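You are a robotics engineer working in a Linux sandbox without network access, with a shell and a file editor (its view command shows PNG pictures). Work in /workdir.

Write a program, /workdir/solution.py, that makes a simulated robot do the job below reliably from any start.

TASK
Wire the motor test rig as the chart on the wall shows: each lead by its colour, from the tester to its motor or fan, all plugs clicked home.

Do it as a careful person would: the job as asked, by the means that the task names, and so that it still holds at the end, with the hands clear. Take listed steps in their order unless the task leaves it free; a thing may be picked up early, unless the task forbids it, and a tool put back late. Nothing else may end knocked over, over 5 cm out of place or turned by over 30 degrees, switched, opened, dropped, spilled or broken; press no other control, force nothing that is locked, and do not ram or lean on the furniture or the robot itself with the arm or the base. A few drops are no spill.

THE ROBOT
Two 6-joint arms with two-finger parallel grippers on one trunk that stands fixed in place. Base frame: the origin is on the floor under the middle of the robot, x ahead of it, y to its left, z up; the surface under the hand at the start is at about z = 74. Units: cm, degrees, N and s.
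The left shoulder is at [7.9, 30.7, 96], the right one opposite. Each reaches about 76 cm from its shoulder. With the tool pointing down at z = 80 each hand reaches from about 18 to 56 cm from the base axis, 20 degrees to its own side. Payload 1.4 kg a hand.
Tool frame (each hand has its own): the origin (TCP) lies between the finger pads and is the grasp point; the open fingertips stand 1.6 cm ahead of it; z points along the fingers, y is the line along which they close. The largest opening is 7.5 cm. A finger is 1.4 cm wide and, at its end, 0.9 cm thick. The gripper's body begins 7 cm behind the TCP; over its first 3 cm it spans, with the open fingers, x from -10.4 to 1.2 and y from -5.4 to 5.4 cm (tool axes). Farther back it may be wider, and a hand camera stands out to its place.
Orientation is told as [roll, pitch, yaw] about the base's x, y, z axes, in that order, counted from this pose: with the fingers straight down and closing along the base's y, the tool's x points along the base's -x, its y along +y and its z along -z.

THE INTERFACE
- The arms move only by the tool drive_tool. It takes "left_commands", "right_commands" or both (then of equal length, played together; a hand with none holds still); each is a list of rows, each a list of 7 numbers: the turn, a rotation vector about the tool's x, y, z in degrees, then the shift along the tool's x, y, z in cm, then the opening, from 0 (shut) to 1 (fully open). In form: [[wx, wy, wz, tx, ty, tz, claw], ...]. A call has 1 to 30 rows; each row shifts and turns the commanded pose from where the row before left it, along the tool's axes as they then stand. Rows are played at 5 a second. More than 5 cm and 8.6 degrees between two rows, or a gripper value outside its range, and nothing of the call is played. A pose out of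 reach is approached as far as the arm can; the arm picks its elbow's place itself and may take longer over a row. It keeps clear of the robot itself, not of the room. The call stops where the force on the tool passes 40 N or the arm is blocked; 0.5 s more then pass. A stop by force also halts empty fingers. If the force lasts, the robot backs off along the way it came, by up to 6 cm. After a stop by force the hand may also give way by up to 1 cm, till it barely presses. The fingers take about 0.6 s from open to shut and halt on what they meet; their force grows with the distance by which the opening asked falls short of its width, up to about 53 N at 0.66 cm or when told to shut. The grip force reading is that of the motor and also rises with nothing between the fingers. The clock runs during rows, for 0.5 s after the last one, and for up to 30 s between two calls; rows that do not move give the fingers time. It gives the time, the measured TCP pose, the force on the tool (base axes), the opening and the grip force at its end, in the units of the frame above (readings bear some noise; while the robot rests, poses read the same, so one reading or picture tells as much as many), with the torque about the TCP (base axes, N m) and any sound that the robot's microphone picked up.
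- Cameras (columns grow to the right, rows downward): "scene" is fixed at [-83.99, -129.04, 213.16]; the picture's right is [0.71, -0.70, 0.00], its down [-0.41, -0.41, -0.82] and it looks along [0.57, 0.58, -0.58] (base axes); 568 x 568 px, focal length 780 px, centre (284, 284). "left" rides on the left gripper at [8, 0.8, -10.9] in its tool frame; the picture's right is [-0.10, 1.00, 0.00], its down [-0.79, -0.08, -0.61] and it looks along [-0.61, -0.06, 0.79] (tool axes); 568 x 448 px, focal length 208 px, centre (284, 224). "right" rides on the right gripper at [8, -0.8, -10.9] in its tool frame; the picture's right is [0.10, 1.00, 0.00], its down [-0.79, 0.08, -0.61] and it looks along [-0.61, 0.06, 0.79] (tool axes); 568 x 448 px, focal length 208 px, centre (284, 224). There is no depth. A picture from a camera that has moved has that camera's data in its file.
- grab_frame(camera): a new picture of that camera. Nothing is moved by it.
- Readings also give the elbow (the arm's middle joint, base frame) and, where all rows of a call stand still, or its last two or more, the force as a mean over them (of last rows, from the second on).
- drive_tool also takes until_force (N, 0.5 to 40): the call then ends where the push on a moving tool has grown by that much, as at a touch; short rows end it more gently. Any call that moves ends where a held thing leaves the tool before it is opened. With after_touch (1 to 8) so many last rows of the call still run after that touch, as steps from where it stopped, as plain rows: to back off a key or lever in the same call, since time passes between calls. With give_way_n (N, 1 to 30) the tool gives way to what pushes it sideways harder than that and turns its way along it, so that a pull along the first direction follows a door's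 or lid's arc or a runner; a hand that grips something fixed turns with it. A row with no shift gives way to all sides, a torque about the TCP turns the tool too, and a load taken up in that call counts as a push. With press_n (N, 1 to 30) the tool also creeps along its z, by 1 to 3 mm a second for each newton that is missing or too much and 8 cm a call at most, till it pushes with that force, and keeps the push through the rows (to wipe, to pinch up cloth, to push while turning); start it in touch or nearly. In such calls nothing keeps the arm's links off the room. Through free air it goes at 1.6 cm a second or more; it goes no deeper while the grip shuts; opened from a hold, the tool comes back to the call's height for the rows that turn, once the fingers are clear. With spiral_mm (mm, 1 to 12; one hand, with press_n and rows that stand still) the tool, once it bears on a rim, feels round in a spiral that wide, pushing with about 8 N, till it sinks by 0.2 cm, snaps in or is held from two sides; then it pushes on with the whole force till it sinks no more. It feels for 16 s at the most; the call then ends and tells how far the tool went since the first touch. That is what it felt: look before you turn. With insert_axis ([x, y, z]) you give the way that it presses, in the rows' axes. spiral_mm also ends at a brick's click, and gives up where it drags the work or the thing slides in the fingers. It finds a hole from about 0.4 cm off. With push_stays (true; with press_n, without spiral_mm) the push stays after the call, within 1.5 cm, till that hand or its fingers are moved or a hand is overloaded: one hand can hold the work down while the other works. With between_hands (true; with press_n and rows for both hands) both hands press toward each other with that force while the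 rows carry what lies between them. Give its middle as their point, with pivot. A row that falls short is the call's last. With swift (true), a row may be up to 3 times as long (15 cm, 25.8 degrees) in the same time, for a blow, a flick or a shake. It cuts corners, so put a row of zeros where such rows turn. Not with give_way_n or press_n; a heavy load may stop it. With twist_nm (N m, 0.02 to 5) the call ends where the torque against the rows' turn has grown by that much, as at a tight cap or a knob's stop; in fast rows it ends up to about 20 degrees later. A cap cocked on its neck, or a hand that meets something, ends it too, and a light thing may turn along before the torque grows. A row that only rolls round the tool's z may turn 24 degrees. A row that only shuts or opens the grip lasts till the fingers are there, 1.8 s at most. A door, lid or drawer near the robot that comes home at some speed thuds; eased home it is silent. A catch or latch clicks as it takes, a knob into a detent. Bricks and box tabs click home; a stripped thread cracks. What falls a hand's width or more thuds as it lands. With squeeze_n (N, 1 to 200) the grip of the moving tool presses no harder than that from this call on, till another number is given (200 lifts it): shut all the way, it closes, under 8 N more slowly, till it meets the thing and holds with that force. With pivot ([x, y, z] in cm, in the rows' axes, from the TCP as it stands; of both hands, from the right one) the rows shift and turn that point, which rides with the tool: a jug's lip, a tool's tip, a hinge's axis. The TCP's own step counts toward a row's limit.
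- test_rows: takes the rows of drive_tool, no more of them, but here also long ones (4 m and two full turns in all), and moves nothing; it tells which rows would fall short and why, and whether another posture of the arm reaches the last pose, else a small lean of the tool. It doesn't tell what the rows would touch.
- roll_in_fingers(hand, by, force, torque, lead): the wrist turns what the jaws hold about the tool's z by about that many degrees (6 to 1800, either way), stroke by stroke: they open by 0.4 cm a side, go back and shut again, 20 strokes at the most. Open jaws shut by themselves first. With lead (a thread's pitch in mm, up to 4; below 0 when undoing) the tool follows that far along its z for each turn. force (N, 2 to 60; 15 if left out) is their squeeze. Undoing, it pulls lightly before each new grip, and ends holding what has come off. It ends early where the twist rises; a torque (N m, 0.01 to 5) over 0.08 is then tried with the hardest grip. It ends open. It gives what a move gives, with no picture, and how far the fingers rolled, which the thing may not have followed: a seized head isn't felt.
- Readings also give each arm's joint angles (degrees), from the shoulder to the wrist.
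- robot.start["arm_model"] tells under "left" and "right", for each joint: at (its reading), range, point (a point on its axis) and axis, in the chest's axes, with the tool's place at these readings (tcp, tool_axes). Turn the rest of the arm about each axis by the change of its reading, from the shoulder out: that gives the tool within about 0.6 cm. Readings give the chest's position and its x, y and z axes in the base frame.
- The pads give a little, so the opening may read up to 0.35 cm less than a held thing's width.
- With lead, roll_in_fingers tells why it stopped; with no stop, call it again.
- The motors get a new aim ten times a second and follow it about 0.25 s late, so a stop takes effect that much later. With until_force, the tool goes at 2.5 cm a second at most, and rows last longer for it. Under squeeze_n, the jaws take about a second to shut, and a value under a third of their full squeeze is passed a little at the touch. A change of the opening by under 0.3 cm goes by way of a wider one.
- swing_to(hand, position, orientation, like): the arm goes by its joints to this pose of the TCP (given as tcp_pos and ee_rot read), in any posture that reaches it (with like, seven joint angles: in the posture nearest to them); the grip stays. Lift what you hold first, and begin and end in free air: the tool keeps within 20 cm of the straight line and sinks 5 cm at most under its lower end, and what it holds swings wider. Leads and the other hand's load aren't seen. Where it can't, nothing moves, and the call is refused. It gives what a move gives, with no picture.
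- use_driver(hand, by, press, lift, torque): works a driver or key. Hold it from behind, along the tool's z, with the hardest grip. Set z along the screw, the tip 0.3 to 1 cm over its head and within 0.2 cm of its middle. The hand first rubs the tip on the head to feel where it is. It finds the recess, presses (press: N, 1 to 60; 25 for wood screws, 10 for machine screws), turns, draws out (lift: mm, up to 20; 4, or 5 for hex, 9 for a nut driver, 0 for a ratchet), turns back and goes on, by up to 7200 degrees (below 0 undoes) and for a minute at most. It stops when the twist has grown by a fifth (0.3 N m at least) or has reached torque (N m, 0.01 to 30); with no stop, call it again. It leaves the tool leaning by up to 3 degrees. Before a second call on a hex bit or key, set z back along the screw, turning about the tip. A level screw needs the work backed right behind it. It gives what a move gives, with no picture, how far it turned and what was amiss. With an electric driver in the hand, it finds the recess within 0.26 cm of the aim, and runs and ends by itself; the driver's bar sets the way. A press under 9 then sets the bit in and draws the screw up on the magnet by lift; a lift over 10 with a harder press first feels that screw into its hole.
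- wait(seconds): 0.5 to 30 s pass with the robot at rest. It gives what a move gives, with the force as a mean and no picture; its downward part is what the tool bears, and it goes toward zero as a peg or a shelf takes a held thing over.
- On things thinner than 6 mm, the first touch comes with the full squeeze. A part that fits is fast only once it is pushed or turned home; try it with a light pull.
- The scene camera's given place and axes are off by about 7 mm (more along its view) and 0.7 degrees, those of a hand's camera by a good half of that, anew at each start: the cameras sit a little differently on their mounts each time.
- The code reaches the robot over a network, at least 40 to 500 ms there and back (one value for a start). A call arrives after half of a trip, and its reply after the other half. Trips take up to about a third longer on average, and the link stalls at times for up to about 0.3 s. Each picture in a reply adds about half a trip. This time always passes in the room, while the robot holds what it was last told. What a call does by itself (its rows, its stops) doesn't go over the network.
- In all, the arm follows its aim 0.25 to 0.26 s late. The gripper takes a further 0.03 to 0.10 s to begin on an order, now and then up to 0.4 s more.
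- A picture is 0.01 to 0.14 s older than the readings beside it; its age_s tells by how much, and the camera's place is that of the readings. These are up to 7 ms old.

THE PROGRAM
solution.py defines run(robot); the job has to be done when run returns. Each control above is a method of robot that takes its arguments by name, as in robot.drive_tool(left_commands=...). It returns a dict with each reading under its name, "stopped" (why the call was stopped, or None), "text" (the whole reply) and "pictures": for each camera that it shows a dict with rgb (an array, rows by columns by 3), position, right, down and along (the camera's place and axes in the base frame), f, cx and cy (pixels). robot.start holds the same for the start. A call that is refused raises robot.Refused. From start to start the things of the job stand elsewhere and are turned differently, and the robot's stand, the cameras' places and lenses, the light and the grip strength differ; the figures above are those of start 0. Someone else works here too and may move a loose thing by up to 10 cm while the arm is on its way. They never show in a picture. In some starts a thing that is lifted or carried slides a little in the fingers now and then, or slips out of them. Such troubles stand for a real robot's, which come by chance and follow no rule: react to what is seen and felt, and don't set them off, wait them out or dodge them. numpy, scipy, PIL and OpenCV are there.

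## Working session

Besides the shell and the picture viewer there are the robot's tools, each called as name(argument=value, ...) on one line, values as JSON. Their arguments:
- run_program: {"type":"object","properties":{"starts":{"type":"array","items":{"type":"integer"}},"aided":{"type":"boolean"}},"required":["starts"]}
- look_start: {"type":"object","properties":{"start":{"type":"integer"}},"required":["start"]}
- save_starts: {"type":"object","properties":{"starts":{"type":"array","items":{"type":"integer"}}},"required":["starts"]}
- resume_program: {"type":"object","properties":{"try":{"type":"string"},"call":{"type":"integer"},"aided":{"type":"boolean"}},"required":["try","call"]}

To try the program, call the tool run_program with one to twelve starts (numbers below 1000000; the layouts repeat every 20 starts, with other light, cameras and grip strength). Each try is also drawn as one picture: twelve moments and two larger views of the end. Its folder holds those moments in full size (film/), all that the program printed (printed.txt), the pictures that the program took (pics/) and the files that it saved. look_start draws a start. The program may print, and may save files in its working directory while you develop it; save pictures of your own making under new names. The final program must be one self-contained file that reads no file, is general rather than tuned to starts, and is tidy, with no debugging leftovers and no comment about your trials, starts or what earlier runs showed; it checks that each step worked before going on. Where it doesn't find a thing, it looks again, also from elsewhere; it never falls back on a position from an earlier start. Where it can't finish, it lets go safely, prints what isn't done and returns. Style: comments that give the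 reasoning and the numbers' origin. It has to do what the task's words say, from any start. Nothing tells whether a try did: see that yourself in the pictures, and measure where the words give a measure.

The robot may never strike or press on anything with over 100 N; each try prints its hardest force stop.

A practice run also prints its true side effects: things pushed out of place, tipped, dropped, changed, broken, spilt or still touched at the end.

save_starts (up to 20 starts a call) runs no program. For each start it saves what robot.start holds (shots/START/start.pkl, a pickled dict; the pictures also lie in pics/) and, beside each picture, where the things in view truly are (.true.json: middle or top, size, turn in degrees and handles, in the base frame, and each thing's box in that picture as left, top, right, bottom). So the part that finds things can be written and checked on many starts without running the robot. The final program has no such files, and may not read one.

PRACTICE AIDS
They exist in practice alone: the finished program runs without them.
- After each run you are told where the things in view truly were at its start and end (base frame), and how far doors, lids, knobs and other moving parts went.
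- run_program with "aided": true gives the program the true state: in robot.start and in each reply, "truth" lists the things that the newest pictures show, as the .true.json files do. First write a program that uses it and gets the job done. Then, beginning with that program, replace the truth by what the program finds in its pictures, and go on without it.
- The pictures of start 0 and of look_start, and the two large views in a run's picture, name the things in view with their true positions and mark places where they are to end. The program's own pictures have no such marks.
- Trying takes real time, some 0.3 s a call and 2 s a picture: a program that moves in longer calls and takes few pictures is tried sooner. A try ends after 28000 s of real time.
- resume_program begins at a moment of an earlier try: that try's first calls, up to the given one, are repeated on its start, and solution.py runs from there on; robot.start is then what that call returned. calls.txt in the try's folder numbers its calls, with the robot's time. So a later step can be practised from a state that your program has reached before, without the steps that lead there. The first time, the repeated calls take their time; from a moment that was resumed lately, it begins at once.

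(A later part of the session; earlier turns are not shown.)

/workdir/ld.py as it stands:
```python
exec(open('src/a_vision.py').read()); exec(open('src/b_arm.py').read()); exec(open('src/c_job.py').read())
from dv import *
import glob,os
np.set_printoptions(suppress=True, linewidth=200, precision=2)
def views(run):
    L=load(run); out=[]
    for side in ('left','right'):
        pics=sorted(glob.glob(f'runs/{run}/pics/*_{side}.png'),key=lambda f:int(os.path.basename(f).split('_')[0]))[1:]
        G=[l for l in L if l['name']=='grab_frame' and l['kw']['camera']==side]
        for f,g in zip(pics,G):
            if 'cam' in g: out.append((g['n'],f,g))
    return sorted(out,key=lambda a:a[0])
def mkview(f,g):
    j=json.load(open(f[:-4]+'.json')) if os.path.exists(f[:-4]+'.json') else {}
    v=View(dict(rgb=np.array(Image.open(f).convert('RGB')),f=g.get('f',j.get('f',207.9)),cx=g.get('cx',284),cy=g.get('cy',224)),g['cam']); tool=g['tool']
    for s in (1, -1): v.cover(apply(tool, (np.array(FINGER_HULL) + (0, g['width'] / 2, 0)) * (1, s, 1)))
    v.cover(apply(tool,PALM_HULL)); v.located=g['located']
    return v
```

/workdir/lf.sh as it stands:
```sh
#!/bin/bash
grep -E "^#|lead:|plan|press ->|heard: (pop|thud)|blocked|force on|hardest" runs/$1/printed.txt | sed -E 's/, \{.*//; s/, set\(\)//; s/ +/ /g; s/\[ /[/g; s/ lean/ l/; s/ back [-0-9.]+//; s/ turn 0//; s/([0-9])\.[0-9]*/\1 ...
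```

run_program(starts=[10,2,3,4,6,7], aided=true)

```text
start 10: the program ran to its end; ended at 626 s after 368 calls; force stops 0; side effects: none; picture: runs/019_start10/film.png
truly, at the start (base frame, cm): red lead middle [26.6, -5.8, 74.4]; red plug middle [36.7, -10.1, 74.6], turned -125.0 degrees; red plug middle [33.5, -14.4, 74.6], turned -128.0 degrees; green lead middle [27.5, 23.1, 74.3]; green plug middle [38.4, 24.2, 74.6], turned -98.0 degrees; green plug middle [37.7, 19.1, 74.6], turned -98.0 degrees; blue lead middle [30.0, -18.4, 74.3]; blue plug middle [40.9, -15.5, 74.6], turned -103.0 degrees; blue plug middle [39.8, -20.6, 74.6], turned -103.0 degrees; yellow lead middle [26.9, 13.8, 74.3]; yellow plug middle [37.8, 14.7, 74.6], turned -99.0 degrees; yellow plug middle [37.0, 9.6, 74.6], turned -99.0 degrees; white lead middle [30.2, -5.6, 74.4]; white plug middle [39.5, 0.2, 74.6], turned -73.0 degrees; white plug middle [41.1, -4.8, 74.6], turned -71.0 degrees
truly, at the end (base frame, cm): red lead middle [36.1, 16.2, 76.5]; red plug middle [44.8, 8.6, 78.1], turned -92.0 degrees; red plug middle [44.8, 23.5, 78.0], turned -89.0 degrees; green lead middle [34.5, 10.4, 76.2]; green plug middle [44.8, 16.0, 78.0], turned -89.0 degrees; green plug middle [44.8, 5.0, 78.0], turned -92.0 degrees; blue lead middle [36.3, -6.2, 76.2]; blue plug middle [44.8, -13.3, 78.0], turned -95.0 degrees; blue plug middle [44.8, 1.1, 78.0], turned -86.0 degrees; yellow lead middle [36.2, -10.8, 76.9]; yellow plug middle [44.8, -19.9, 78.0], turned -93.0 degrees; yellow plug middle [44.8, -2.5, 78.1], turned -90.0 degrees; white lead middle [35.5, -16.2, 76.0]; white plug middle [44.7, -6.2, 78.0], turned -89.0 degrees; white plug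 middle [44.8, -26.4, 78.0], turned -94.0 degrees; folded orange t-shirt middle [14.1, -56.6, 77.1], turned -89.0 degrees
 -0.2 -49.7  31.4] corr [-0.15  0.15 -0.07] [-0.1  0.3  0.1]
   #339 follow red [-7.35 35.73 -3.61] [-0.5 -0.7 30.1] s0.75 share 0.94 rel [-2.46  0.07  9.56] TRUE [38.1, 36.8, 74.6] yaw 30 tilt 90
   #339 follow red [-7.42 35.69 -3.56] [-0.4 -0.5 29.9] s0.75 share 0.94 rel [-2.38  0.06  9.51] TRUE [38.1, 36.8, 74.6] yaw 30 tilt 90
   #341 look l NOT LOCATED tool [-9.16 34.7  -0.6 ] [ -0.1 -50.   30.5] corr [0.   0.08 0.01] [-0.  0.  0.]
   #341 follow red [-7.5  35.88 -3.42] [-0.6 -1.  31.3] s0.69 share 0.89 rel [-2.04 -0.14  2.82] TRUE [38.1, 36.8, 74.6] yaw 30 tilt 90
   #343 look l NOT LOCATED tool [-9.14 34.6  -2.39] [  0.2 -49.9  31. ] corr [0.   0.03 0.03] [-0.   0.  -0.1]
   #343 follow red [-7.63 35.71 -3.4 ] [ 0.5  3.1 31.9] s0.60 share 0.89 rel [-1.87 -0.15  1.01] TRUE [38.1, 36.8, 74.6] yaw 30 tilt 90
  #345 pick -> held [-0.04  0.    0.04] [ 0.  -0.1  0. ] width 1.48
  #346 arc -> top 26 end [-4.1   7.41  2.  ] [0. 0. 0.]
  #349 check_hold -> held [-0.03 -0.03  0.14] [ 0.1  0.1 -0.1] plug [-4.12  7.5   2.16] [ 0.5  0.2 -0.1] TRUE [41.8, 8.7, 80.1] yaw -1 tilt 89
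  #351 check_hold -> held [-0.03 -0.03  0.16] [ 0.1  0.2 -0. ] plug [-3.14  7.36  0.28] [ 0.6  0.3 -0.1] TRUE [42.8, 8.6, 78.2] yaw -1 tilt 89
  #353 check_hold -> held [-0.03 -0.04  0.16] [0.  0.2 0. ] plug [-2.5   7.45  0.24] [-0.2 -0.1  0.2] TRUE [43.4, 8.7, 78.2] yaw -1 tilt 90
   #356  heard: snap
  #357 press -> True tip [0.8  7.37 0.11]
  #359 survey -> 0 views 
  #359 plan -> None caught  awkward  0s
#359 t608 inspect
  #361 seated -> (('load', 'X'), True, True, [(0.05, 0.58, 0.93), (-0.55, 0.41, 0.79)])
  #361 seated -> (('load', 'Y'), True, True, [(-0.04, 0.57, 0.97), (-0.21, 0.48, 0.95)])
  #363 seated -> (('tester', 'FAN'), True, True, [(-0.13, 0.64, 0.95), (-0.13, 0.58, 0.94)])
  #363 seated -> (('tester', 'Z'), True, True, [(-0.04, 0.56, 0.92), (-0.62, 0.35, 0.73)])
  #363 seated -> (('tester', 'X'), True, True, [(-0.04, 0.66, 0.97), (-0.55, 0.38, 0.83)])
  #363 seated -> (('tester', 'E'), True, True, [(0.03, 0.6, 0.96), (-0.25, 0.46, 0.89)])
  #363 seated -> (('tester', 'Y'), True, True, [(-0.02, 0.59, 0.97), (-0.23, 0.52, 0.93)])
  #366 seated -> (('load', 'FAN'), True, True, [(-0.08, 0.66, 0.91), (-0.52, 0.44, 0.75)])
  #366 seated -> (('load', 'Z'), True, True, [(-0.06, 0.56, 0.91), (-0.56, 0.31, 0.79)])
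  #366 seated -> (('load', 'E'), True, True, [(-0.08, 0.6, 0.95), (-0.19, 0.54, 0.92)])
All ten plugs are clicked home.
rig [45.64  1.71 78.45  1.17] real 686 cpu 102

start 2: the program ran to its end; ended at 978 s after 622 calls; force stops 0; side effects: none; picture: runs/019_start2/film.png
truly, at the start (base frame, cm): red lead middle [34.0, -12.3, 74.3]; red plug middle [44.4, -9.0, 74.6], turned -86.0 degrees; red plug middle [44.8, -14.2, 74.6], turned -86.0 degrees; green lead middle [33.7, 30.2, 74.3]; green plug middle [44.3, 27.5, 74.6], turned -118.0 degrees; green plug middle [41.8, 22.9, 74.6], turned -118.0 degrees; blue lead middle [27.3, -14.8, 74.4]; blue plug middle [37.4, -10.7, 74.6], turned -82.0 degrees; blue plug middle [38.3, -15.9, 74.6], turned -80.0 degrees; yellow lead middle [35.0, 7.4, 74.3]; yellow plug middle [44.5, 11.7, 74.6], turned -71.0 degrees; yellow plug middle [46.2, 6.8, 74.6], turned -71.0 degrees; white lead middle [30.5, 0.3, 74.3]; white plug middle [40.4, 4.9, 74.6], turned -79.0 degrees; white plug middle [41.4, -0.2, 74.6], turned -79.0 degrees
truly, at the end (base frame, cm): red lead middle [41.1, 16.1, 76.5]; red plug middle [49.8, 8.7, 78.0], turned -90.0 degrees; red plug middle [49.7, 23.4, 78.1], turned -88.0 degrees; green lead middle [39.6, 10.3, 76.1]; green plug middle [49.8, 16.0, 78.1], turned -89.0 degrees; green plug middle [49.8, 4.9, 78.0], turned -90.0 degrees; blue lead middle [39.9, -6.0, 75.9]; blue plug middle [49.8, 1.2, 78.1], turned -89.0 degrees; blue plug middle [49.7, -13.5, 77.9], turned -90.0 degrees; yellow lead middle [41.5, -11.0, 76.9]; yellow plug middle [49.8, -20.0, 78.0], turned -90.0 degrees; yellow plug middle [49.7, -2.6, 78.1], turned -87.0 degrees; white lead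 middle [41.5, -16.3, 76.9]; white plug middle [49.8, -26.4, 78.0], turned -95.0 degrees; white plug middle [49.8, -6.2, 78.0], turned -88.0 degrees; folded orange t-shirt middle [19.1, -56.6, 77.1], turned -89.0 degrees
. ]
   #590 follow white [ -8.39 -36.28  -3.23] [  0.8   0.4 -17.3] s0.74 share 0.83 rel [-1.22 -0.01  9.16] TRUE [43.4, -34.8, 74.6] yaw -20 tilt 90
   #590 follow white [ -8.32 -36.3   -3.27] [  0.7   0.3 -17.4] s0.74 share 0.83 rel [-1.28 -0.02  9.21] TRUE [43.4, -34.8, 74.6] yaw -20 tilt 90
   #592 look r NOT LOCATED tool [ -9.85 -35.75  -0.67] [  0.4 -49.5 -17.8] corr [-0.07 -0.   -0.04] [ 0.1 -0.   0.1]
   #592 follow white [ -8.25 -36.17  -3.5 ] [  0.5   0.1 -19. ] s0.73 share 0.31 rel [-1.64 -0.12  2.83] TRUE [43.4, -34.8, 74.6] yaw -20 tilt 90
   #594 look r NOT LOCATED tool [ -9.73 -35.78  -2.58] [ -0.1 -50.1 -18.6] corr [-0.06 -0.01 -0.02] [ 0.1 -0.   0. ]
   #594 follow white [ -8.06 -36.17  -3.57] [  0.8  -0.1 -17.9] s0.71 share 0.16 rel [-1.71 -0.14  0.99] TRUE [43.4, -34.8, 74.6] yaw -20 tilt 90
  #596 pick -> held [0.1  0.   0.01] [0.  0.1 0. ] width 1.43
  #597 arc -> top 26 end [-4.1  -7.41  2.  ] [0. 0. 0.]
  #600 check_hold -> held [ 0.09  0.06 -0.06] [-0.2 -0.4  1.3] plug [-4.3  -7.66  1.85] [-0.5 -0.2  1.9] TRUE [46.5, -6.5, 79.9] yaw -1 tilt 93
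  #602 check_hold -> held [ 0.08  0.06 -0.07] [-0.  -0.5  1.2] plug [-3.28 -7.38  0.06] [-0.1  0.1  0.4] TRUE [47.5, -6.2, 78.1] yaw -3 tilt 93
  #604 check_hold -> held [ 0.08  0.06 -0.1 ] [-0.1 -0.5  1.2] plug [-2.51 -7.3   0.42] [ 0.2 -0.3 -0.1] TRUE [48.3, -6.1, 78.5] yaw -3 tilt 93
   #609  heard: snap
  #610 press -> True tip [ 0.84 -7.15 -0.01]
  #612 survey -> 0 views 
  #612 plan -> None caught  awkward  0s
#612 t958 inspect
  #615 seated -> (('load', 'Y'), True, True, [(0.04, 0.58, 0.98), (-0.56, 0.35, 0.85)])
  #615 seated -> (('load', 'X'), True, True, [(-0.02, 0.53, 0.92), (-0.61, 0.35, 0.75)])
  #617 seated -> (('tester', 'Y'), True, True, [(-0.04, 0.59, 0.98), (-0.6, 0.41, 0.85)])
  #617 seated -> (('tester', 'X'), True, True, [(-0.06, 0.61, 0.97), (-0.5, 0.39, 0.83)])
  #617 seated -> (('tester', 'Z'), True, True, [(0.02, 0.57, 0.97), (-0.56, 0.38, 0.82)])
  #617 seated -> (('tester', 'E'), True, True, [(-0.07, 0.57, 0.96), (-0.54, 0.33, 0.83)])
  #617 seated -> (('tester', 'FAN'), True, True, [(-0.06, 0.58, 0.95), (-0.25, 0.46, 0.9)])
  #620 seated -> (('load', 'FAN'), True, True, [(-0.05, 0.68, 0.94), (-0.44, 0.48, 0.8)])
  #620 seated -> (('load', 'E'), True, True, [(-0.06, 0.66, 0.93), (-0.11, 0.59, 0.92)])
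  #620 seated -> (('load', 'Z'), True, True, [(-0.17, 0.61, 0.95), (-0.18, 0.62, 0.95)])
All ten plugs are clicked home.
rig [49.74  2.89 78.41  2.21] real 1142 cpu 216

start 3: the program ran to its end; ended at 960 s after 498 calls; force stops 0; side effects: none; picture: runs/019_start3/film.png
truly, at the start (base frame, cm): red lead middle [24.9, -23.8, 74.3]; red plug middle [32.6, -16.0, 74.6], turned -58.0 degrees; red plug middle [35.3, -20.4, 74.6], turned -58.0 degrees; green lead middle [30.6, 7.8, 74.4]; green plug middle [39.5, 14.0, 74.6], turned -70.0 degrees; green plug middle [41.6, 9.1, 74.6], turned -69.0 degrees; blue lead middle [22.5, -34.5, 74.3]; blue plug middle [33.1, -31.7, 74.6], turned -89.0 degrees; blue plug middle [33.2, -36.9, 74.6], turned -89.0 degrees; yellow lead middle [30.7, 3.2, 74.4]; yellow plug middle [41.9, 2.0, 74.6], turned -109.0 degrees; yellow plug middle [39.3, -2.9, 74.6], turned -107.0 degrees; white lead middle [23.9, -7.1, 74.3]; white plug middle [34.7, -5.4, 74.6], turned -95.0 degrees; white plug middle [34.2, -10.6, 74.6], turned -95.0 degrees
truly, at the end (base frame, cm): red lead middle [34.8, 5.9, 76.2]; red plug middle [44.8, 13.5, 78.0], turned -90.0 degrees; red plug middle [44.8, -1.4, 78.1], turned -91.0 degrees; green lead middle [36.5, -4.0, 76.7]; green plug middle [44.8, 6.0, 78.0], turned -89.0 degrees; green plug middle [44.8, -5.1, 78.0], turned -88.0 degrees; blue lead middle [36.2, -15.9, 76.4]; blue plug middle [44.7, -23.3, 78.1], turned -96.0 degrees; blue plug middle [44.8, -8.9, 78.1], turned -88.0 degrees; yellow lead middle [35.5, -19.3, 76.2]; yellow plug middle [44.8, -12.4, 78.0], turned -92.0 degrees; white lead middle [36.7, -26.0, 77.0]; white plug middle [44.8,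 -36.4, 78.1], turned -96.0 degrees; white plug middle [44.8, -16.2, 78.1], turned -89.0 degrees; folded orange t-shirt middle [14.0, -66.6, 77.1], turned -89.0 degrees; folded orange t-shirt middle [14.3, -66.2, 75.0], turned -91.0 degrees
0.4 -0.6 55.4] s0.81 share 0.89 rel [-2.17 -0.1   9.66] TRUE [37.0, 21.9, 74.6] yaw 57 tilt 90
   #469 follow red [-8.83 31.15 -3.8 ] [-0.6 -0.6 55.3] s0.81 share 0.89 rel [-2.13 -0.1   9.64] TRUE [37.0, 21.9, 74.6] yaw 57 tilt 90
   #471 look l NOT LOCATED tool [-10.09  29.26  -0.73] [ -0.1 -50.2  55.6] corr [0.04 0.05 0.01] [0.  0.2 0.1]
   #471 follow red [-8.96 31.04 -3.65] [-0.7 -0.4 55.7] s0.70 share 0.63 rel [-2.11 -0.07  2.91] TRUE [37.0, 21.9, 74.6] yaw 57 tilt 90
   #473 look l NOT LOCATED tool [-10.03  29.37  -2.57] [ -0.3 -50.2  55.8] corr [-0.01  0.04  0.01] [-0.   0.1  0.1]
   #473 follow red [-8.92 31.23 -3.64] [ 0.  -0.4 57.4] s0.71 share 0.56 rel [-2.17 -0.07  1.07] TRUE [37.0, 21.9, 74.6] yaw 57 tilt 90
  #475 pick -> held [0. 0. 0.] [0.  0.2 0. ] width 1.44
  #476 arc -> top 16 end [-4.1  22.24  2.  ] [0. 0. 0.]
  #478 check_hold -> held [ 0.01 -0.05 -0.02] [ 0.   0.1 -0.2] plug [-4.18 22.29  2.22] [0.7 0.  0.3] TRUE [41.8, 13.5, 80.2] yaw 0 tilt 90
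  #480 check_hold -> held [ 0.01 -0.04 -0.02] [ 0.  -0.  -0.4] plug [-3.09 22.09  0.28] [ 0.1 -0.  -0.5] TRUE [42.9, 13.3, 78.2] yaw -1 tilt 90
  #482 check_hold -> held [ 0.01 -0.04 -0.02] [-0.1 -0.1 -0.3] plug [-2.63 22.16  0.29] [-0.3 -0.  -0.1] TRUE [43.4, 13.4, 78.2] yaw 0 tilt 90
   #486  heard: snap
  #487 press -> True tip [ 0.63 22.02 -0.01]
  #489 survey -> 0 views 
  #489 plan -> None caught  awkward  0s
#489 t941 inspect
  #491 seated -> (('load', 'X'), True, True, [(-0.03, 0.58, 0.91), (-0.53, 0.35, 0.77)])
  #491 seated -> (('load', 'Y'), True, True, [(0.02, 0.61, 0.98), (-0.52, 0.36, 0.86)])
   #494 look r ok tool [-3.12  0.03  9.33] [  0.3 -20.2  -0.8] corr [-0.1   0.16  0.44] [ 0.4 -0.  -0.6]
  #494 seated -> (('tester', 'Z'), True, True, [(0.02, 0.68, 0.97), (-0.31, 0.42, 0.9)])
  #494 seated -> (('tester', 'X'), True, True, [(0.09, 0.6, 0.95), (-0.56, 0.42, 0.76)])
  #494 seated -> (('tester', 'Y'), True, True, [(-0.01, 0.63, 0.98), (-0.51, 0.48, 0.86)])
  #494 seated -> (('tester', 'FAN'), True, True, [(0.01, 0.71, 0.94), (-0.28, 0.53, 0.86)])
  #494 seated -> (('tester', 'E'), True, True, [(-0.08, 0.67, 0.92), (-0.11, 0.64, 0.92)])
  #496 seated -> (('load', 'E'), True, True, [(-0.03, 0.65, 0.93), (-0.61, 0.51, 0.76)])
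  #496 seated -> (('load', 'Z'), True, True, [(-0.1, 0.42, 0.91), (-0.67, 0.26, 0.76)])
  #496 seated -> (('load', 'FAN'), True, True, [(-0.04, 0.72, 0.8), (-0.6, 0.46, 0.61)])
All ten plugs are clicked home.
rig [45.2  -9.65 78.33 -1.2 ] real 1015 cpu 147

start 4: the program ran to its end; ended at 811 s after 522 calls; force stops 0; side effects: none; picture: runs/019_start4/film.png
truly, at the start (base frame, cm): red lead middle [36.3, -16.4, 74.3]; red plug middle [45.4, -10.4, 74.6], turned -71.0 degrees; red plug middle [47.2, -15.2, 74.6], turned -70.0 degrees; green lead middle [35.2, 25.8, 74.4]; green plug middle [45.1, 30.3, 74.6], turned -80.0 degrees; green plug middle [46.1, 25.2, 74.6], turned -80.0 degrees; blue lead middle [27.7, -19.6, 74.4]; blue plug middle [38.3, -16.2, 74.6], turned -82.0 degrees; blue plug middle [38.3, -21.1, 74.6], turned -85.0 degrees; yellow lead middle [35.7, 17.9, 74.3]; yellow plug middle [46.2, 14.8, 74.6], turned -120.0 degrees; yellow plug middle [43.6, 10.3, 74.6], turned -120.0 degrees; white lead middle [34.8, 7.6, 74.3]; white plug middle [45.4, 5.0, 74.6], turned -117.0 degrees; white plug middle [43.0, 0.4, 74.6], turned -117.0 degrees
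truly, at the end (base frame, cm): red lead middle [41.2, 16.0, 76.4]; red plug middle [49.8, 8.6, 78.1], turned -90.0 degrees; red plug middle [49.8, 23.4, 78.0], turned -88.0 degrees; green lead middle [39.6, 10.2, 76.0]; green plug middle [49.8, 16.0, 77.9], turned -89.0 degrees; green plug middle [49.8, 4.9, 78.1], turned -90.0 degrees; blue lead middle [41.3, -6.1, 76.3]; blue plug middle [49.7, -13.4, 78.1], turned -92.0 degrees; blue plug middle [49.8, 1.2, 78.0], turned -90.0 degrees; yellow lead middle [41.3, -11.1, 76.9]; yellow plug middle [49.8, -20.0, 78.0], turned -90.0 degrees; yellow plug middle [49.8, -2.5, 78.0], turned -89.0 degrees; white lead middle [42.0, -16.3, 76.9]; white plug middle [49.8, -26.5, 78.0], turned -90.0 degrees; white plug middle [49.8, -6.2, 78.0], turned -89.0 degrees; folded orange t-shirt middle [19.0, -56.6, 77.1], turned -89.0 degrees
[-7.44 38.59 -3.42] [-0.6  2.4 36.8] s0.64 share 0.76 rel [-1.75  0.12  2.87] TRUE [43.6, 39.6, 74.6] yaw 36 tilt 88
   #485 look l NOT LOCATED tool [-8.73 37.5  -2.48] [  0.  -50.   36.6] corr [ 0.02 -0.02 -0.03] [ 0. -0. -0.]
   #485 follow red [-7.33 38.6  -3.36] [ 0.4  2.4 36. ] s0.76 share 0.50 rel [-1.78 -0.07  0.88] TRUE [43.6, 39.6, 74.6] yaw 36 tilt 88
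  #487 pick -> held [-0.07  0.    0.11] [ 0. -0.  0.] width 1.44
  #488 arc -> top 26 end [-4.1   7.41  2.  ] [0. 0. 0.]
  #491 check_hold -> held [-0.07 -0.07  0.16] [-0.2  0.6 -0.9] plug [-4.24  7.53  1.93] [ 0.2  0.8 -0.9] TRUE [46.7, 8.8, 79.9] yaw 1 tilt 88
  #493 check_hold -> held [-0.07 -0.06  0.12] [-0.2  0.3 -1. ] plug [-3.14  7.39  0.15] [ 0.1 -0.2 -0.6] TRUE [47.8, 8.7, 78.1] yaw 1 tilt 89
  #495 check_hold -> held [-0.06 -0.07  0.15] [ 0.2  0.5 -0.9] plug [-2.61  7.32  0.35] [ 0.3 -0.  -0. ] TRUE [48.3, 8.6, 78.3] yaw 2 tilt 89
  #502 press -> False tip [ 0.04  7.61 -0.7 ]
  #504 check_hold -> held [-0.07 -0.07  0.13] [-0.2  0.2 -0.9] plug [-3.71  7.68 -0.06] [-0.1  0.1  0.1] TRUE [47.2, 8.9, 77.9] yaw 2 tilt 88
  #506 check_hold -> held [-0.06 -0.07  0.16] [ 0.   0.6 -1. ] plug [-3.13  7.26  0.71] [-0.2  0.3  0.1] TRUE [47.8, 8.5, 78.6] yaw 2 tilt 89
  #508 check_hold -> held [-0.08 -0.07  0.16] [-0.2  0.6 -0.9] plug [-2.64  7.35  0.77] [-0.5  0.1  0.2] TRUE [48.3, 8.6, 78.7] yaw 2 tilt 89
   #510  heard: snap
  #511 press -> True tip [0.79 7.39 0.18]
  #513 survey -> 0 views 
  #513 plan -> None caught  awkward  0s
#513 t795 inspect
  #515 seated -> (('load', 'Y'), True, True, [(-0.08, 0.61, 0.98), (-0.1, 0.6, 0.98)])
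  #515 seated -> (('load', 'X'), True, True, [(0.02, 0.63, 0.93), (-0.56, 0.46, 0.77)])
  #517 seated -> (('tester', 'E'), True, True, [(0.0, 0.66, 0.93), (-0.19, 0.58, 0.89)])
  #517 seated -> (('tester', 'Y'), True, True, [(0.03, 0.58, 0.97), (-0.54, 0.45, 0.86)])
  #517 seated -> (('tester', 'Z'), True, True, [(0.01, 0.67, 0.94), (-0.35, 0.42, 0.85)])
  #517 seated -> (('tester', 'FAN'), True, True, [(-0.02, 0.67, 0.94), (-0.07, 0.56, 0.93)])
  #517 seated -> (('tester', 'X'), True, True, [(0.03, 0.66, 0.96), (-0.52, 0.47, 0.8)])
  #520 seated -> (('load', 'Z'), True, True, [(-0.08, 0.6, 0.86), (-0.44, 0.41, 0.76)])
  #520 seated -> (('load', 'FAN'), True, True, [(-0.0, 0.69, 0.9), (-0.56, 0.42, 0.68)])
  #520 seated -> (('load', 'E'), True, True, [(-0.01, 0.59, 0.95), (-0.6, 0.46, 0.75)])
All ten plugs are clicked home.
rig [50.46  1.49 78.16  0.86] real 961 cpu 157

start 6: the program ran to its end; ended at 837 s after 503 calls; force stops 0; side effects: none; picture: runs/019_start6/film.png
truly, at the start (base frame, cm): red lead middle [21.4, -7.9, 74.4]; red plug middle [31.7, -3.6, 74.6], turned -82.0 degrees; red plug middle [32.2, -9.7, 74.6], turned -85.0 degrees; green lead middle [28.2, 14.2, 74.4]; green plug middle [38.9, 17.2, 74.6], turned -86.0 degrees; green plug middle [38.6, 13.2, 74.6], turned -80.0 degrees; blue lead middle [26.0, -32.0, 74.3]; blue plug middle [35.8, -27.2, 74.6], turned -78.0 degrees; blue plug middle [36.9, -32.2, 74.6], turned -78.0 degrees; yellow lead middle [29.3, 9.1, 74.3]; yellow plug middle [40.1, 7.0, 74.6], turned -113.0 degrees; yellow plug middle [37.9, 2.5, 74.6], turned -113.0 degrees; white lead middle [28.8, -3.2, 74.3]; white plug middle [39.7, -3.9, 74.6], turned -107.0 degrees; white plug middle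 [38.2, -8.9, 74.6], turned -102.0 degrees
truly, at the end (base frame, cm): red lead middle [34.7, 11.0, 76.1]; red plug middle [44.7, 18.5, 77.9], turned -88.0 degrees; red plug middle [44.7, 3.6, 78.1], turned -91.0 degrees; green lead middle [34.6, 5.2, 76.0]; green plug middle [44.8, 10.9, 78.0], turned -88.0 degrees; green plug middle [44.8, -0.1, 78.0], turned -91.0 degrees; blue lead middle [36.1, -10.9, 76.3]; blue plug middle [44.6, -18.4, 78.0], turned -94.0 degrees; blue plug middle [44.8, -3.8, 78.0], turned -89.0 degrees; yellow lead middle [36.2, -16.1, 76.8]; yellow plug middle [44.8, -25.0, 78.0], turned -91.0 degrees; yellow plug middle [44.8, -7.5, 78.1], turned -89.0 degrees; white lead middle [35.6, -21.2, 76.1]; white plug middle [44.8, -11.2, 78.0], turned -89.0 degrees; white plug middle [44.8, -31.4, 78.0], turned -93.0 degrees; folded orange t-shirt middle [14.0, -61.6, 77.1], turned -89.0 degrees
57.8] corr [-0.13  0.09 -0.1 ] [ 0.1  0.3 -0. ]
   #474 follow red [-9.11 30.83 -3.73] [-0.5 -1.5 57. ] s0.61 share 0.91 rel [-2.17 -0.62  9.46] TRUE [36.4, 26.5, 74.6] yaw 56 tilt 90
   #474 follow red [-9.2  30.7  -3.63] [-0.7 -1.1 56.9] s0.60 share 0.91 rel [-2.02 -0.63  9.36] TRUE [36.4, 26.5, 74.6] yaw 56 tilt 90
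   #476 look l NOT LOCATED tool [-10.21  29.09  -0.66] [ -0.1 -50.2  57.4] corr [ 0.04 -0.01 -0.02] [-0.  -0.  -0.1]
   #476 follow red [-9.16 30.92 -3.51] [-1.8 -1.4 56.5] s0.62 share 0.75 rel [-2.1  -0.14  2.85] TRUE [36.4, 26.5, 74.6] yaw 56 tilt 90
   #478 look l NOT LOCATED tool [-10.41  29.1   -2.35] [ -0.2 -50.3  56.7] corr [ 0.06  0.   -0.01] [ 0. -0.  0.]
   #478 follow red [-9.32 30.65 -3.39] [-1.5 -1.6 54.8] s0.61 share 0.57 rel [-1.9   0.    1.04] TRUE [36.4, 26.5, 74.6] yaw 56 tilt 90
  #480 pick -> held [-0.14  0.   -0.01] [0.  0.3 0. ] width 1.46
  #481 arc -> top 16 end [-4.1  22.24  2.  ] [0. 0. 0.]
  #483 check_hold -> held [-0.13 -0.06 -0.09] [ 0.2  0.3 -1.4] plug [-3.6  22.16  2.07] [ 0.5 -0.2 -1.1] TRUE [42.3, 18.5, 80.2] yaw -1 tilt 95
  #485 check_hold -> held [-0.12 -0.05 -0.06] [ 0.1 -0.1 -1.2] plug [-3.07 22.2   0.17] [ 0.2 -0.2 -0.3] TRUE [42.8, 18.5, 78.3] yaw -1 tilt 94
  #487 check_hold -> held [-0.12 -0.06 -0.09] [ 0.1  0.3 -1.4] plug [-2.46 22.21  0.35] [-0.1 -0.  -0.1] TRUE [43.4, 18.5, 78.5] yaw -0 tilt 94
   #491  heard: snap
  #492 press -> True tip [ 0.8  22.02 -0.12]
  #494 survey -> 0 views 
  #494 plan -> None caught  awkward  0s
#494 t820 inspect
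  #496 seated -> (('load', 'Y'), True, True, [(-0.04, 0.46, 0.98), (-0.67, 0.29, 0.83)])
  #496 seated -> (('load', 'X'), True, True, [(-0.15, 0.47, 0.94), (-0.49, 0.3, 0.82)])
  #499 seated -> (('tester', 'E'), True, True, [(0.04, 0.61, 0.96), (-0.47, 0.42, 0.83)])
  #499 seated -> (('tester', 'X'), True, True, [(-0.06, 0.57, 0.97), (-0.11, 0.54, 0.97)])
  #499 seated -> (('tester', 'Z'), True, True, [(0.03, 0.57, 0.94), (-0.52, 0.35, 0.78)])
  #499 seated -> (('tester', 'FAN'), True, True, [(-0.01, 0.59, 0.94), (-0.39, 0.4, 0.81)])
  #499 seated -> (('tester', 'Y'), True, True, [(0.02, 0.56, 0.98), (-0.5, 0.4, 0.87)])
  #501 seated -> (('load', 'FAN'), True, True, [(-0.06, 0.64, 0.86), (-0.61, 0.39, 0.67)])
  #501 seated -> (('load', 'E'), True, True, [(-0.08, 0.61, 0.95), (-0.29, 0.39, 0.9)])
  #501 seated -> (('load', 'Z'), True, True, [(-0.19, 0.51, 0.91), (-0.29, 0.5, 0.91)])
All ten plugs are clicked home.
rig [47.44 -2.08 77.92  2.41] real 965 cpu 139

start 7: the program ran to its end; ended at 623 s after 402 calls; force stops 0; side effects: none; picture: runs/019_start7/film.png
truly, at the start (base frame, cm): red lead middle [29.1, -13.0, 74.3]; red plug middle [40.0, -11.8, 74.6], turned -97.0 degrees; red plug middle [39.3, -17.0, 74.6], turned -97.0 degrees; green lead middle [29.7, 19.7, 74.3]; green plug middle [39.3, 24.9, 74.6], turned -75.0 degrees; green plug middle [40.6, 19.9, 74.6], turned -75.0 degrees; blue lead middle [21.5, -18.9, 74.3]; blue plug middle [32.2, -21.5, 74.6], turned -117.0 degrees; blue plug middle [29.8, -26.1, 74.6], turned -117.0 degrees; yellow lead middle [24.6, 11.9, 74.3]; yellow plug middle [35.3, 9.5, 74.6], turned -117.0 degrees; yellow plug middle [33.0, 4.8, 74.6], turned -117.0 degrees; white lead middle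 [27.7, -2.5, 74.3]; white plug middle [38.2, 0.7, 74.6], turned -87.0 degrees; white plug middle [38.4, -4.5, 74.6], turned -87.0 degrees
truly, at the end (base frame, cm): red lead middle [36.1, 11.0, 76.5]; red plug middle [44.8, 3.6, 78.1], turned -91.0 degrees; red plug middle [44.8, 18.4, 78.1], turned -88.0 degrees; green lead middle [34.6, 5.3, 76.2]; green plug middle [44.8, 11.0, 78.1], turned -89.0 degrees; green plug middle [44.8, 0.0, 78.0], turned -91.0 degrees; blue lead middle [36.3, -11.1, 76.5]; blue plug middle [44.8, -18.4, 78.1], turned -92.0 degrees; blue plug middle [44.8, -3.8, 78.0], turned -89.0 degrees; yellow lead middle [36.3, -16.0, 76.9]; yellow plug middle [44.8, -24.9, 78.0], turned -92.0 degrees; yellow plug middle [44.8, -7.5, 78.1], turned -89.0 degrees; white lead middle [36.9, -21.1, 76.9]; white plug middle [44.8, -11.3, 78.1], turned -85.0 degrees; folded orange t-shirt middle [14.1, -61.6, 77.1], turned -89.0 degrees; folded orange t-shirt middle [14.4, -61.2, 75.0], turned -91.0 degrees
  5.78] [  0.2 -49.9  38.1] corr [-0.1   0.15 -0.09] [-0.1  0.5  0. ]
   #372 follow red [-7.8  39.47 -3.76] [-0.5 -0.9 39.2] s0.61 share 0.93 rel [-2.29 -0.41  9.54] TRUE [38.0, 35.4, 74.6] yaw 39 tilt 90
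   #372 follow red [-7.54 39.66 -3.98] [ 1.  -1.7 38.9] s0.68 share 0.93 rel [-2.61 -0.4   9.76] TRUE [38.0, 35.4, 74.6] yaw 39 tilt 90
   #374 look l NOT LOCATED tool [-9.55 38.02 -0.58] [ -0.1 -50.1  39. ] corr [-0.02  0.04  0.01] [-0.1 -0.   0. ]
   #374 follow red [-7.74 39.62 -3.68] [ 0.7 -1.1 38.5] s0.66 share 0.87 rel [-2.41 -0.12  3.1 ] TRUE [38.0, 35.4, 74.6] yaw 39 tilt 90
   #376 look l NOT LOCATED tool [-9.49 38.29 -2.6 ] [ -0.  -50.1  39.1] corr [-0.03  0.06 -0.01] [-0. -0.  0.]
   #376 follow red [-7.76 39.66 -3.59] [ 0.6 -0.7 38. ] s0.69 share 0.60 rel [-2.2  -0.02  1.  ] TRUE [38.0, 35.4, 74.6] yaw 39 tilt 90
  #378 pick -> held [-0.09  0.    0.09] [0.  0.1 0. ] width 1.47
  #379 arc -> top 26 end [-4.1   7.41  2.  ] [0. 0. 0.]
  #382 check_hold -> held [-0.08 -0.01  0.11] [ 0.3 -0.4 -0.2] plug [-4.09  7.48  1.89] [ 1.3 -0.9 -0.3] TRUE [41.9, 3.7, 79.9] yaw 1 tilt 91
  #384 check_hold -> held [-0.07 -0.02  0.11] [ 0.2 -0.6 -0. ] plug [-3.16  7.37  0.27] [0.  0.  0.1] TRUE [42.8, 3.6, 78.2] yaw 1 tilt 90
  #386 check_hold -> held [-0.07 -0.02  0.11] [ 0.3 -0.7 -0.1] plug [-2.65  7.45  0.17] [ 0.2 -0.  -0.1] TRUE [43.3, 3.7, 78.1] yaw 1 tilt 90
   #390  heard: snap
  #391 press -> True tip [0.76 7.34 0.05]
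  #393 survey -> 0 views 
  #393 plan -> None caught  awkward  0s
#393 t607 inspect
  #395 seated -> (('load', 'Y'), True, True, [(-0.0, 0.51, 0.97), (-0.55, 0.29, 0.86)])
  #395 seated -> (('load', 'X'), True, True, [(0.02, 0.41, 0.95), (-0.6, 0.3, 0.78)])
  #398 seated -> (('tester', 'X'), True, True, [(0.04, 0.65, 0.96), (-0.52, 0.42, 0.79)])
  #398 seated -> (('tester', 'FAN'), True, True, [(-0.03, 0.67, 0.92), (-0.5, 0.34, 0.74)])
  #398 seated -> (('tester', 'Y'), True, True, [(0.02, 0.62, 0.97), (-0.25, 0.48, 0.92)])
  #398 seated -> (('tester', 'Z'), True, True, [(-0.01, 0.66, 0.94), (-0.52, 0.37, 0.8)])
  #398 seated -> (('tester', 'E'), True, True, [(0.04, 0.7, 0.91), (-0.27, 0.49, 0.82)])
  #400 seated -> (('load', 'FAN'), True, True, [(-0.08, 0.72, 0.8), (-0.65, 0.38, 0.63)])
  #400 seated -> (('load', 'Z'), True, True, [(0.07, 0.58, 0.9), (-0.52, 0.39, 0.75)])
  #400 seated -> (('load', 'E'), True, True, [(-0.15, 0.72, 0.89), (-0.18, 0.62, 0.88)])
All ten plugs are clicked home.
rig [47.32 -4.35 78.05 -0.41] real 716 cpu 108
```

```bash
cd /workdir && for s in 2 3; do echo "=== $s"; ./lf.sh 019_start$s 120; done; python3 hs.py 019
```

```text
=== 2

PLAN ('white', -30) caught br rb_ wy yw awkward 0s
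  #16 hoist <right white [-9 -1 -3] [0 -0 12] l 40> -30
PLAN ('red', 37) caught br rb_ awkward 0s
  #50 hoist <left red [-6 -10 -3] [0 -2 4] l 40> 37
PLAN ('blue', -17) caught awkward b 0s
  #86 hoist <right blue [-12 -17 -3] [1 -0 -32 ] l 40> -17 !! the fingers rest on something
PLAN ('blue', -17) caught awkward b 0s
  #108 hoist <right blue [-12 -17 -3 ] [1 -1 -31] l 20> -17 !! the fingers rest on something
PLAN ('blue', -17) caught awkward b 0s
  #128 hoist <right blue [-12 -17 -3] [1 -1 -32] l 0> -17 !! the fingers rest on something
PLAN ('blue', -17) caught awkward b 0s
  #150 hoist <right blue [-12 -17 -3] [1 -1 -30] l 40> -17 !! the fingers rest on something
PLAN ('blue', -16) caught awkward b 0s
  #170 hoist <right blue [-11 -15 -3] [2 -1 -46 ] l 40> -16 !! the fingers rest on something
PLAN ('yellow', 8) caught awkward b 0s
  #191 hoist <left yellow [-4 5 -3] [0 -0 27] l 40> 8
PLAN ('green', 24) caught awkward b 0s
  #225 hoist <left green [-8 21 -3] [2 -1 -27] l 40> 24
PLAN ('blue', -18) caught awkward b 0s
  #260 tug <right blue [-17 -14 -3] [0 0 -30] l -10> [-6 3 0 ]
PLAN ('blue', -14) caught awkward b 0s
  #281 hoist <right blue [-14 -13 -3 ] [0 -1 -43] l 40> -14
PLAN ('blue', None) caught awkward 0s
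  #314 plug_in <left blue [-8 -10 -3] [-1 -0 -17] l 50> ('tester', 'Z') OK
PLAN ('blue', None) caught awkward 0s
  #351 plug_in <right blue [-11 -16 -3] [-0 -1 -53] l 50> ('load', 'Z') OK
PLAN ('yellow', None) caught awkward 0s
  #383 plug_in <right yellow [-8 5 -3] [-2 -1 21] l 50> ('tester', 'E') OK
PLAN ('yellow', None) caught awkward 0s
  #414 plug_in <right yellow [-10 12 -3] [-2 -0 52] l 50> ('load', 'E') OK
PLAN ('green', None) caught awkward 0s
  #446 plug_in <left green [-8 20 -3 ] [-1 -1 19] l 50> ('tester', 'Y') OK
PLAN ('green', None) caught awkward 0s
  #477 plug_in <left green [-11 25 -3 ] [-2 -1 63] l 50> ('load', 'Y') OK
PLAN ('red', None) caught awkward 0s
  #507 plug_in <left red [-9 35 -3] [0 -1 -16] l 50> ('load', 'X') OK
PLAN ('red', None) caught awkward 0s
  #537 plug_in <left red [-7 39 -3] [1 -1 39] l 50> ('tester', 'X') OK
PLAN ('white', None) caught awkward 0s
  #564 plug_in <right white [-9 -30 -3] [-0 -2 10] l 50> ('load', 'FAN') OK
PLAN ('white', None) caught awkward 0s
  #588 plug_in <right white [-7 -36 -3] [2 -2 -17] l 50> ('tester', 'FAN') OK
PLAN None caught awkward 0s
  #612 inspect
=== 3

PLAN ('red', -9) caught gy_ yg awkward rbw 2s
  #26 hoist <right red [-13 -7 -3] [-2 0 31] l 20> -9
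PLAN ('red', 31) caught gy yg awkward bw 1s
  #57 hoist <left red [-9 -10 -3] [0 -0 -13] l 40> 31
PLAN ('white', -5) caught gy yg awkward bw 0s
  #87 hoist <right white [-11 3 -3] [-1 -1 -5] l 40> -5
PLAN ('blue', -36) caught gy_ yg awkward b 0s
  #117 hoist <right blue [-12 -22 -3] [-1 -1 1] l 20> -36
PLAN ('white', None) caught gy yg awkward 0s
  #150 plug_in <left white [-10 -5 -3] [-1 -0 -15] l 50> ('tester', 'FAN') no OK
PLAN ('white', None) caught gy yg awkward 0s
  #192 plug_in <right white [-7 0 -3 ] [-2 -2 17] l 50> ('load', 'FAN') OK
PLAN ('blue', None) caught gy yg awkward 0s
  #224 plug_in <right blue [-8 -31 -3] [0 -0 -4] l 50> ('load', 'Z') OK
PLAN ('blue', None) caught gy_ yg awkward 0s
  #256 plug_in <right blue [-9 -34 -3 ] [0 -1 -52] l 50> ('tester', 'Z') OK
PLAN ('yellow', 8) caught gy_ yg awkward 0s
  #286 hoist <left yellow [-6 5 -3] [3 -1 -15] l 40> 8
PLAN ('yellow', None) caught gy_ awkward y 0s
  #312 shift <left yellow [-10 5 -3 ] [-3 -1 9] l 20> 5
PLAN ('yellow', None) caught gy_ awkward 0s
  #332 plug_in <right yellow [-7 0 -3] [-2 -2 0] l 50> ('load', 'E') OK
PLAN ('yellow', None) caught awkward 0s
  #360 plug_in <right yellow [-5 7 -3] [-2 0 48] l 50> ('tester', 'E') OK
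PLAN ('green', None) caught awkward 0s
  #389 plug_in <right green [-7 8 -3] [-2 3 67] l 50> ('tester', 'Y') OK
PLAN ('green', None) caught awkward 0s
  #416 plug_in <right green [-11 9 -3] [-2 2 61] l 50> ('load', 'Y') OK
PLAN ('red', None) caught awkward 0s
  #442 plug_in <left red [-8 27 -3] [-0 2 5] l 50> ('tester', 'X') OK
PLAN ('red', None) caught awkward 0s
  #467 plug_in <left red [-8 30 -3] [-2 -1 55] l 50> ('load', 'X') OK
PLAN None caught awkward 0s
  #489 inspect
10 18 r blue lean 40 aim -36.0 side -1.0 held [ -8.8 -32.6] | (-9,-33,-17) (-11,-36,-14) | partner off x -4 out -4 hd 14
10 50 l red lean 40 aim 31.0 side -1.0 held [-8.8 35. ] | (-9,35,-9) (-10,27,-26) | partner off x -4 out 0 hd 26
2 16 r white lean 40 aim -30.0 side 1.0 held [ -8.8 -35.2] | (-9,-35,10) (-10,-31,12) | partner off x -4 out -4 hd 12
2 50 l red lean 40 aim 37.0 side -1.0 held [-8.8 40.2] | (-8,41,-15) (-10,36,-17) | partner off x -4 out -2 hd 17
2 191 l yellow lean 40 aim 8.0 side 1.0 held [-8.8  5.1] | (-9,5,17) (-11,12,31) | partner off x -4 out 0 hd 31
2 225 l green lean 40 aim 24.0 side 1.0 held [-8.8 20.7] | (-9,21,20) (-13,27,32) | partner off x -6 out -0 hd 32
2 281 r blue lean 40 aim -14.0 side -1.0 held [ -8.8 -10.5] | (-9,-11,-18) (-13,-16,-27) | partner off x -6 out -2 hd 27
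3 26 r red lean 20 aim -9.0 side -1.0 held [-5.6 -4. ] | (-6,-4,-5) (-9,-10,-13) | partner off x -2 out -2 hd 13
3 57 l red lean 40 aim 31.0 side 1.0 held [-8.8 27.2] | (-8,28,5) (-9,35,11) | partner off x -2 out 0 hd 11
3 87 r white lean 40 aim -5.0 side -1.0 held [-8.8 -0.1] | (-9,-0,-12) (-11,-5,-16) | partner off x -4 out -4 hd 16
3 117 r blue lean 20 aim -36.0 side -1.0 held [ -8.8 -31.3] | (-9,-31,-6) (-9,-37,-3) | partner off x -2 out -2 hd 3
3 286 l yellow lean 40 aim 8.0 side 1.0 held [-12.    2.5] | (-11,2,8) (-11,6,9) | partner off x -4 out -6 hd 9
4 16 r blue lean 40 aim -36.0 side -1.0 held [ -8.8 -32.6] | (-8,-32,-20) (-13,-39,-38) | partner off x -6 out -0 hd 38
4 48 l red lean 40 aim 37.0 side -1.0 held [-8.8 40.2] | (-8,40,-30) (-13,34,-36) | partner off x -6 out -0 hd 36
4 250 l green lean 40 aim 26.0 side 1.0 held [-8.8 22. ] | (-9,22,20) (-12,29,34) | partner off x -6 out -0 hd 34
4 276 l green lean 40 aim 25.0 side 1.0 held [-8.8 22. ] | (-9,22,11) (-10,27,4) | partner off x -4 out -2 hd 4
4 302 l yellow lean 40 aim 11.0 side -1.0 held [-8.8 14.2] | (-9,14,-7) (-12,7,-24) | partner off x -6 out 0 hd 24
6 16 r blue lean 40 aim -36.0 side -1.0 held [ -8.8 -32.6] | (-8,-33,-11) (-11,-40,-21) | partner off x -4 out 0 hd 21
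6 49 l red lean 20 aim 31.0 side 1.0 held [-8.8 27.2] | (-9,27,13) (-10,32,18) | partner off x -4 out -2 hd 18
6 218 l green lean 40 aim 19.0 side 1.0 held [-7.2 15.5] | (-7,15,7) (-9,22,9) | partner off x -2 out -0 hd 9
6 242 l green lean 40 aim 18.0 side 1.0 held [-5.6 15.5] | (-5,15,10) (-8,19,-3) | partner off x -2 out -2 hd -3
6 266 l yellow lean 40 aim 8.0 side 1.0 held [-8.8  5.1] | (-9,5,20) (-10,10,18) | partner off x -4 out -2 hd 18
7 19 r blue lean 20 aim -36.0 side -1.0 held [ -8.8 -32.6] | (-9,-33,-7) (-10,-39,-16) | partner off x -4 out -0 hd 16
7 50 l red lean 40 aim 37.0 side -1.0 held [-8.8 40.2] | (-8,41,-7) (-9,36,10) | partner off x -2 out -2 hd -10
7 213 l yellow lean 40 aim 11.0 side 1.0 held [-7.2  7.7] | (-7,8,18) (-9,12,17) | partner off x -2 out -2 hd 17
```

```bash
cd /workdir && for s in 10 4 6 7; do echo "=== $s"; ./lf.sh 019_start$s 80 | grep -E "!!| no|shift|tug|pop|thud|block" ; done
```

```text
=== 10
=== 4
  #144 shift <right blue [-12 -39 -3] [-0 -2 -37] l 40> -39
  #167 shift <right blue [-7 -38 -3 ] [-0 -1 4] l 20> -38
  #410 plug_in <left green [-9 25 -3 ] [-1 0 55] l 50> ('load', 'Y') { #432 stopped in row 8 (left hand): the arm was blocked; the commanded pose is n} no OK
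  #479 plug_in <left red [-7 38 -3] [1 1 41] l 50> ('tester', 'X') no OK
=== 6
  #141 plug_in <right blue [-8 -32 -3] [-0 2 -11] l 50> ('load', 'Z') { #167 stopped in row 7 (right hand): the arm was blocked (hand on something outs} no OK
  #316 plug_in <right yellow [-9 9 -3 ] [-3 -3 36] l 50> ('load', 'E') no no OK
  #386 plug_in <left green [-7 17 -3] [-3 -3 33] l 50> ('load', 'Y') no no no OK
=== 7
```

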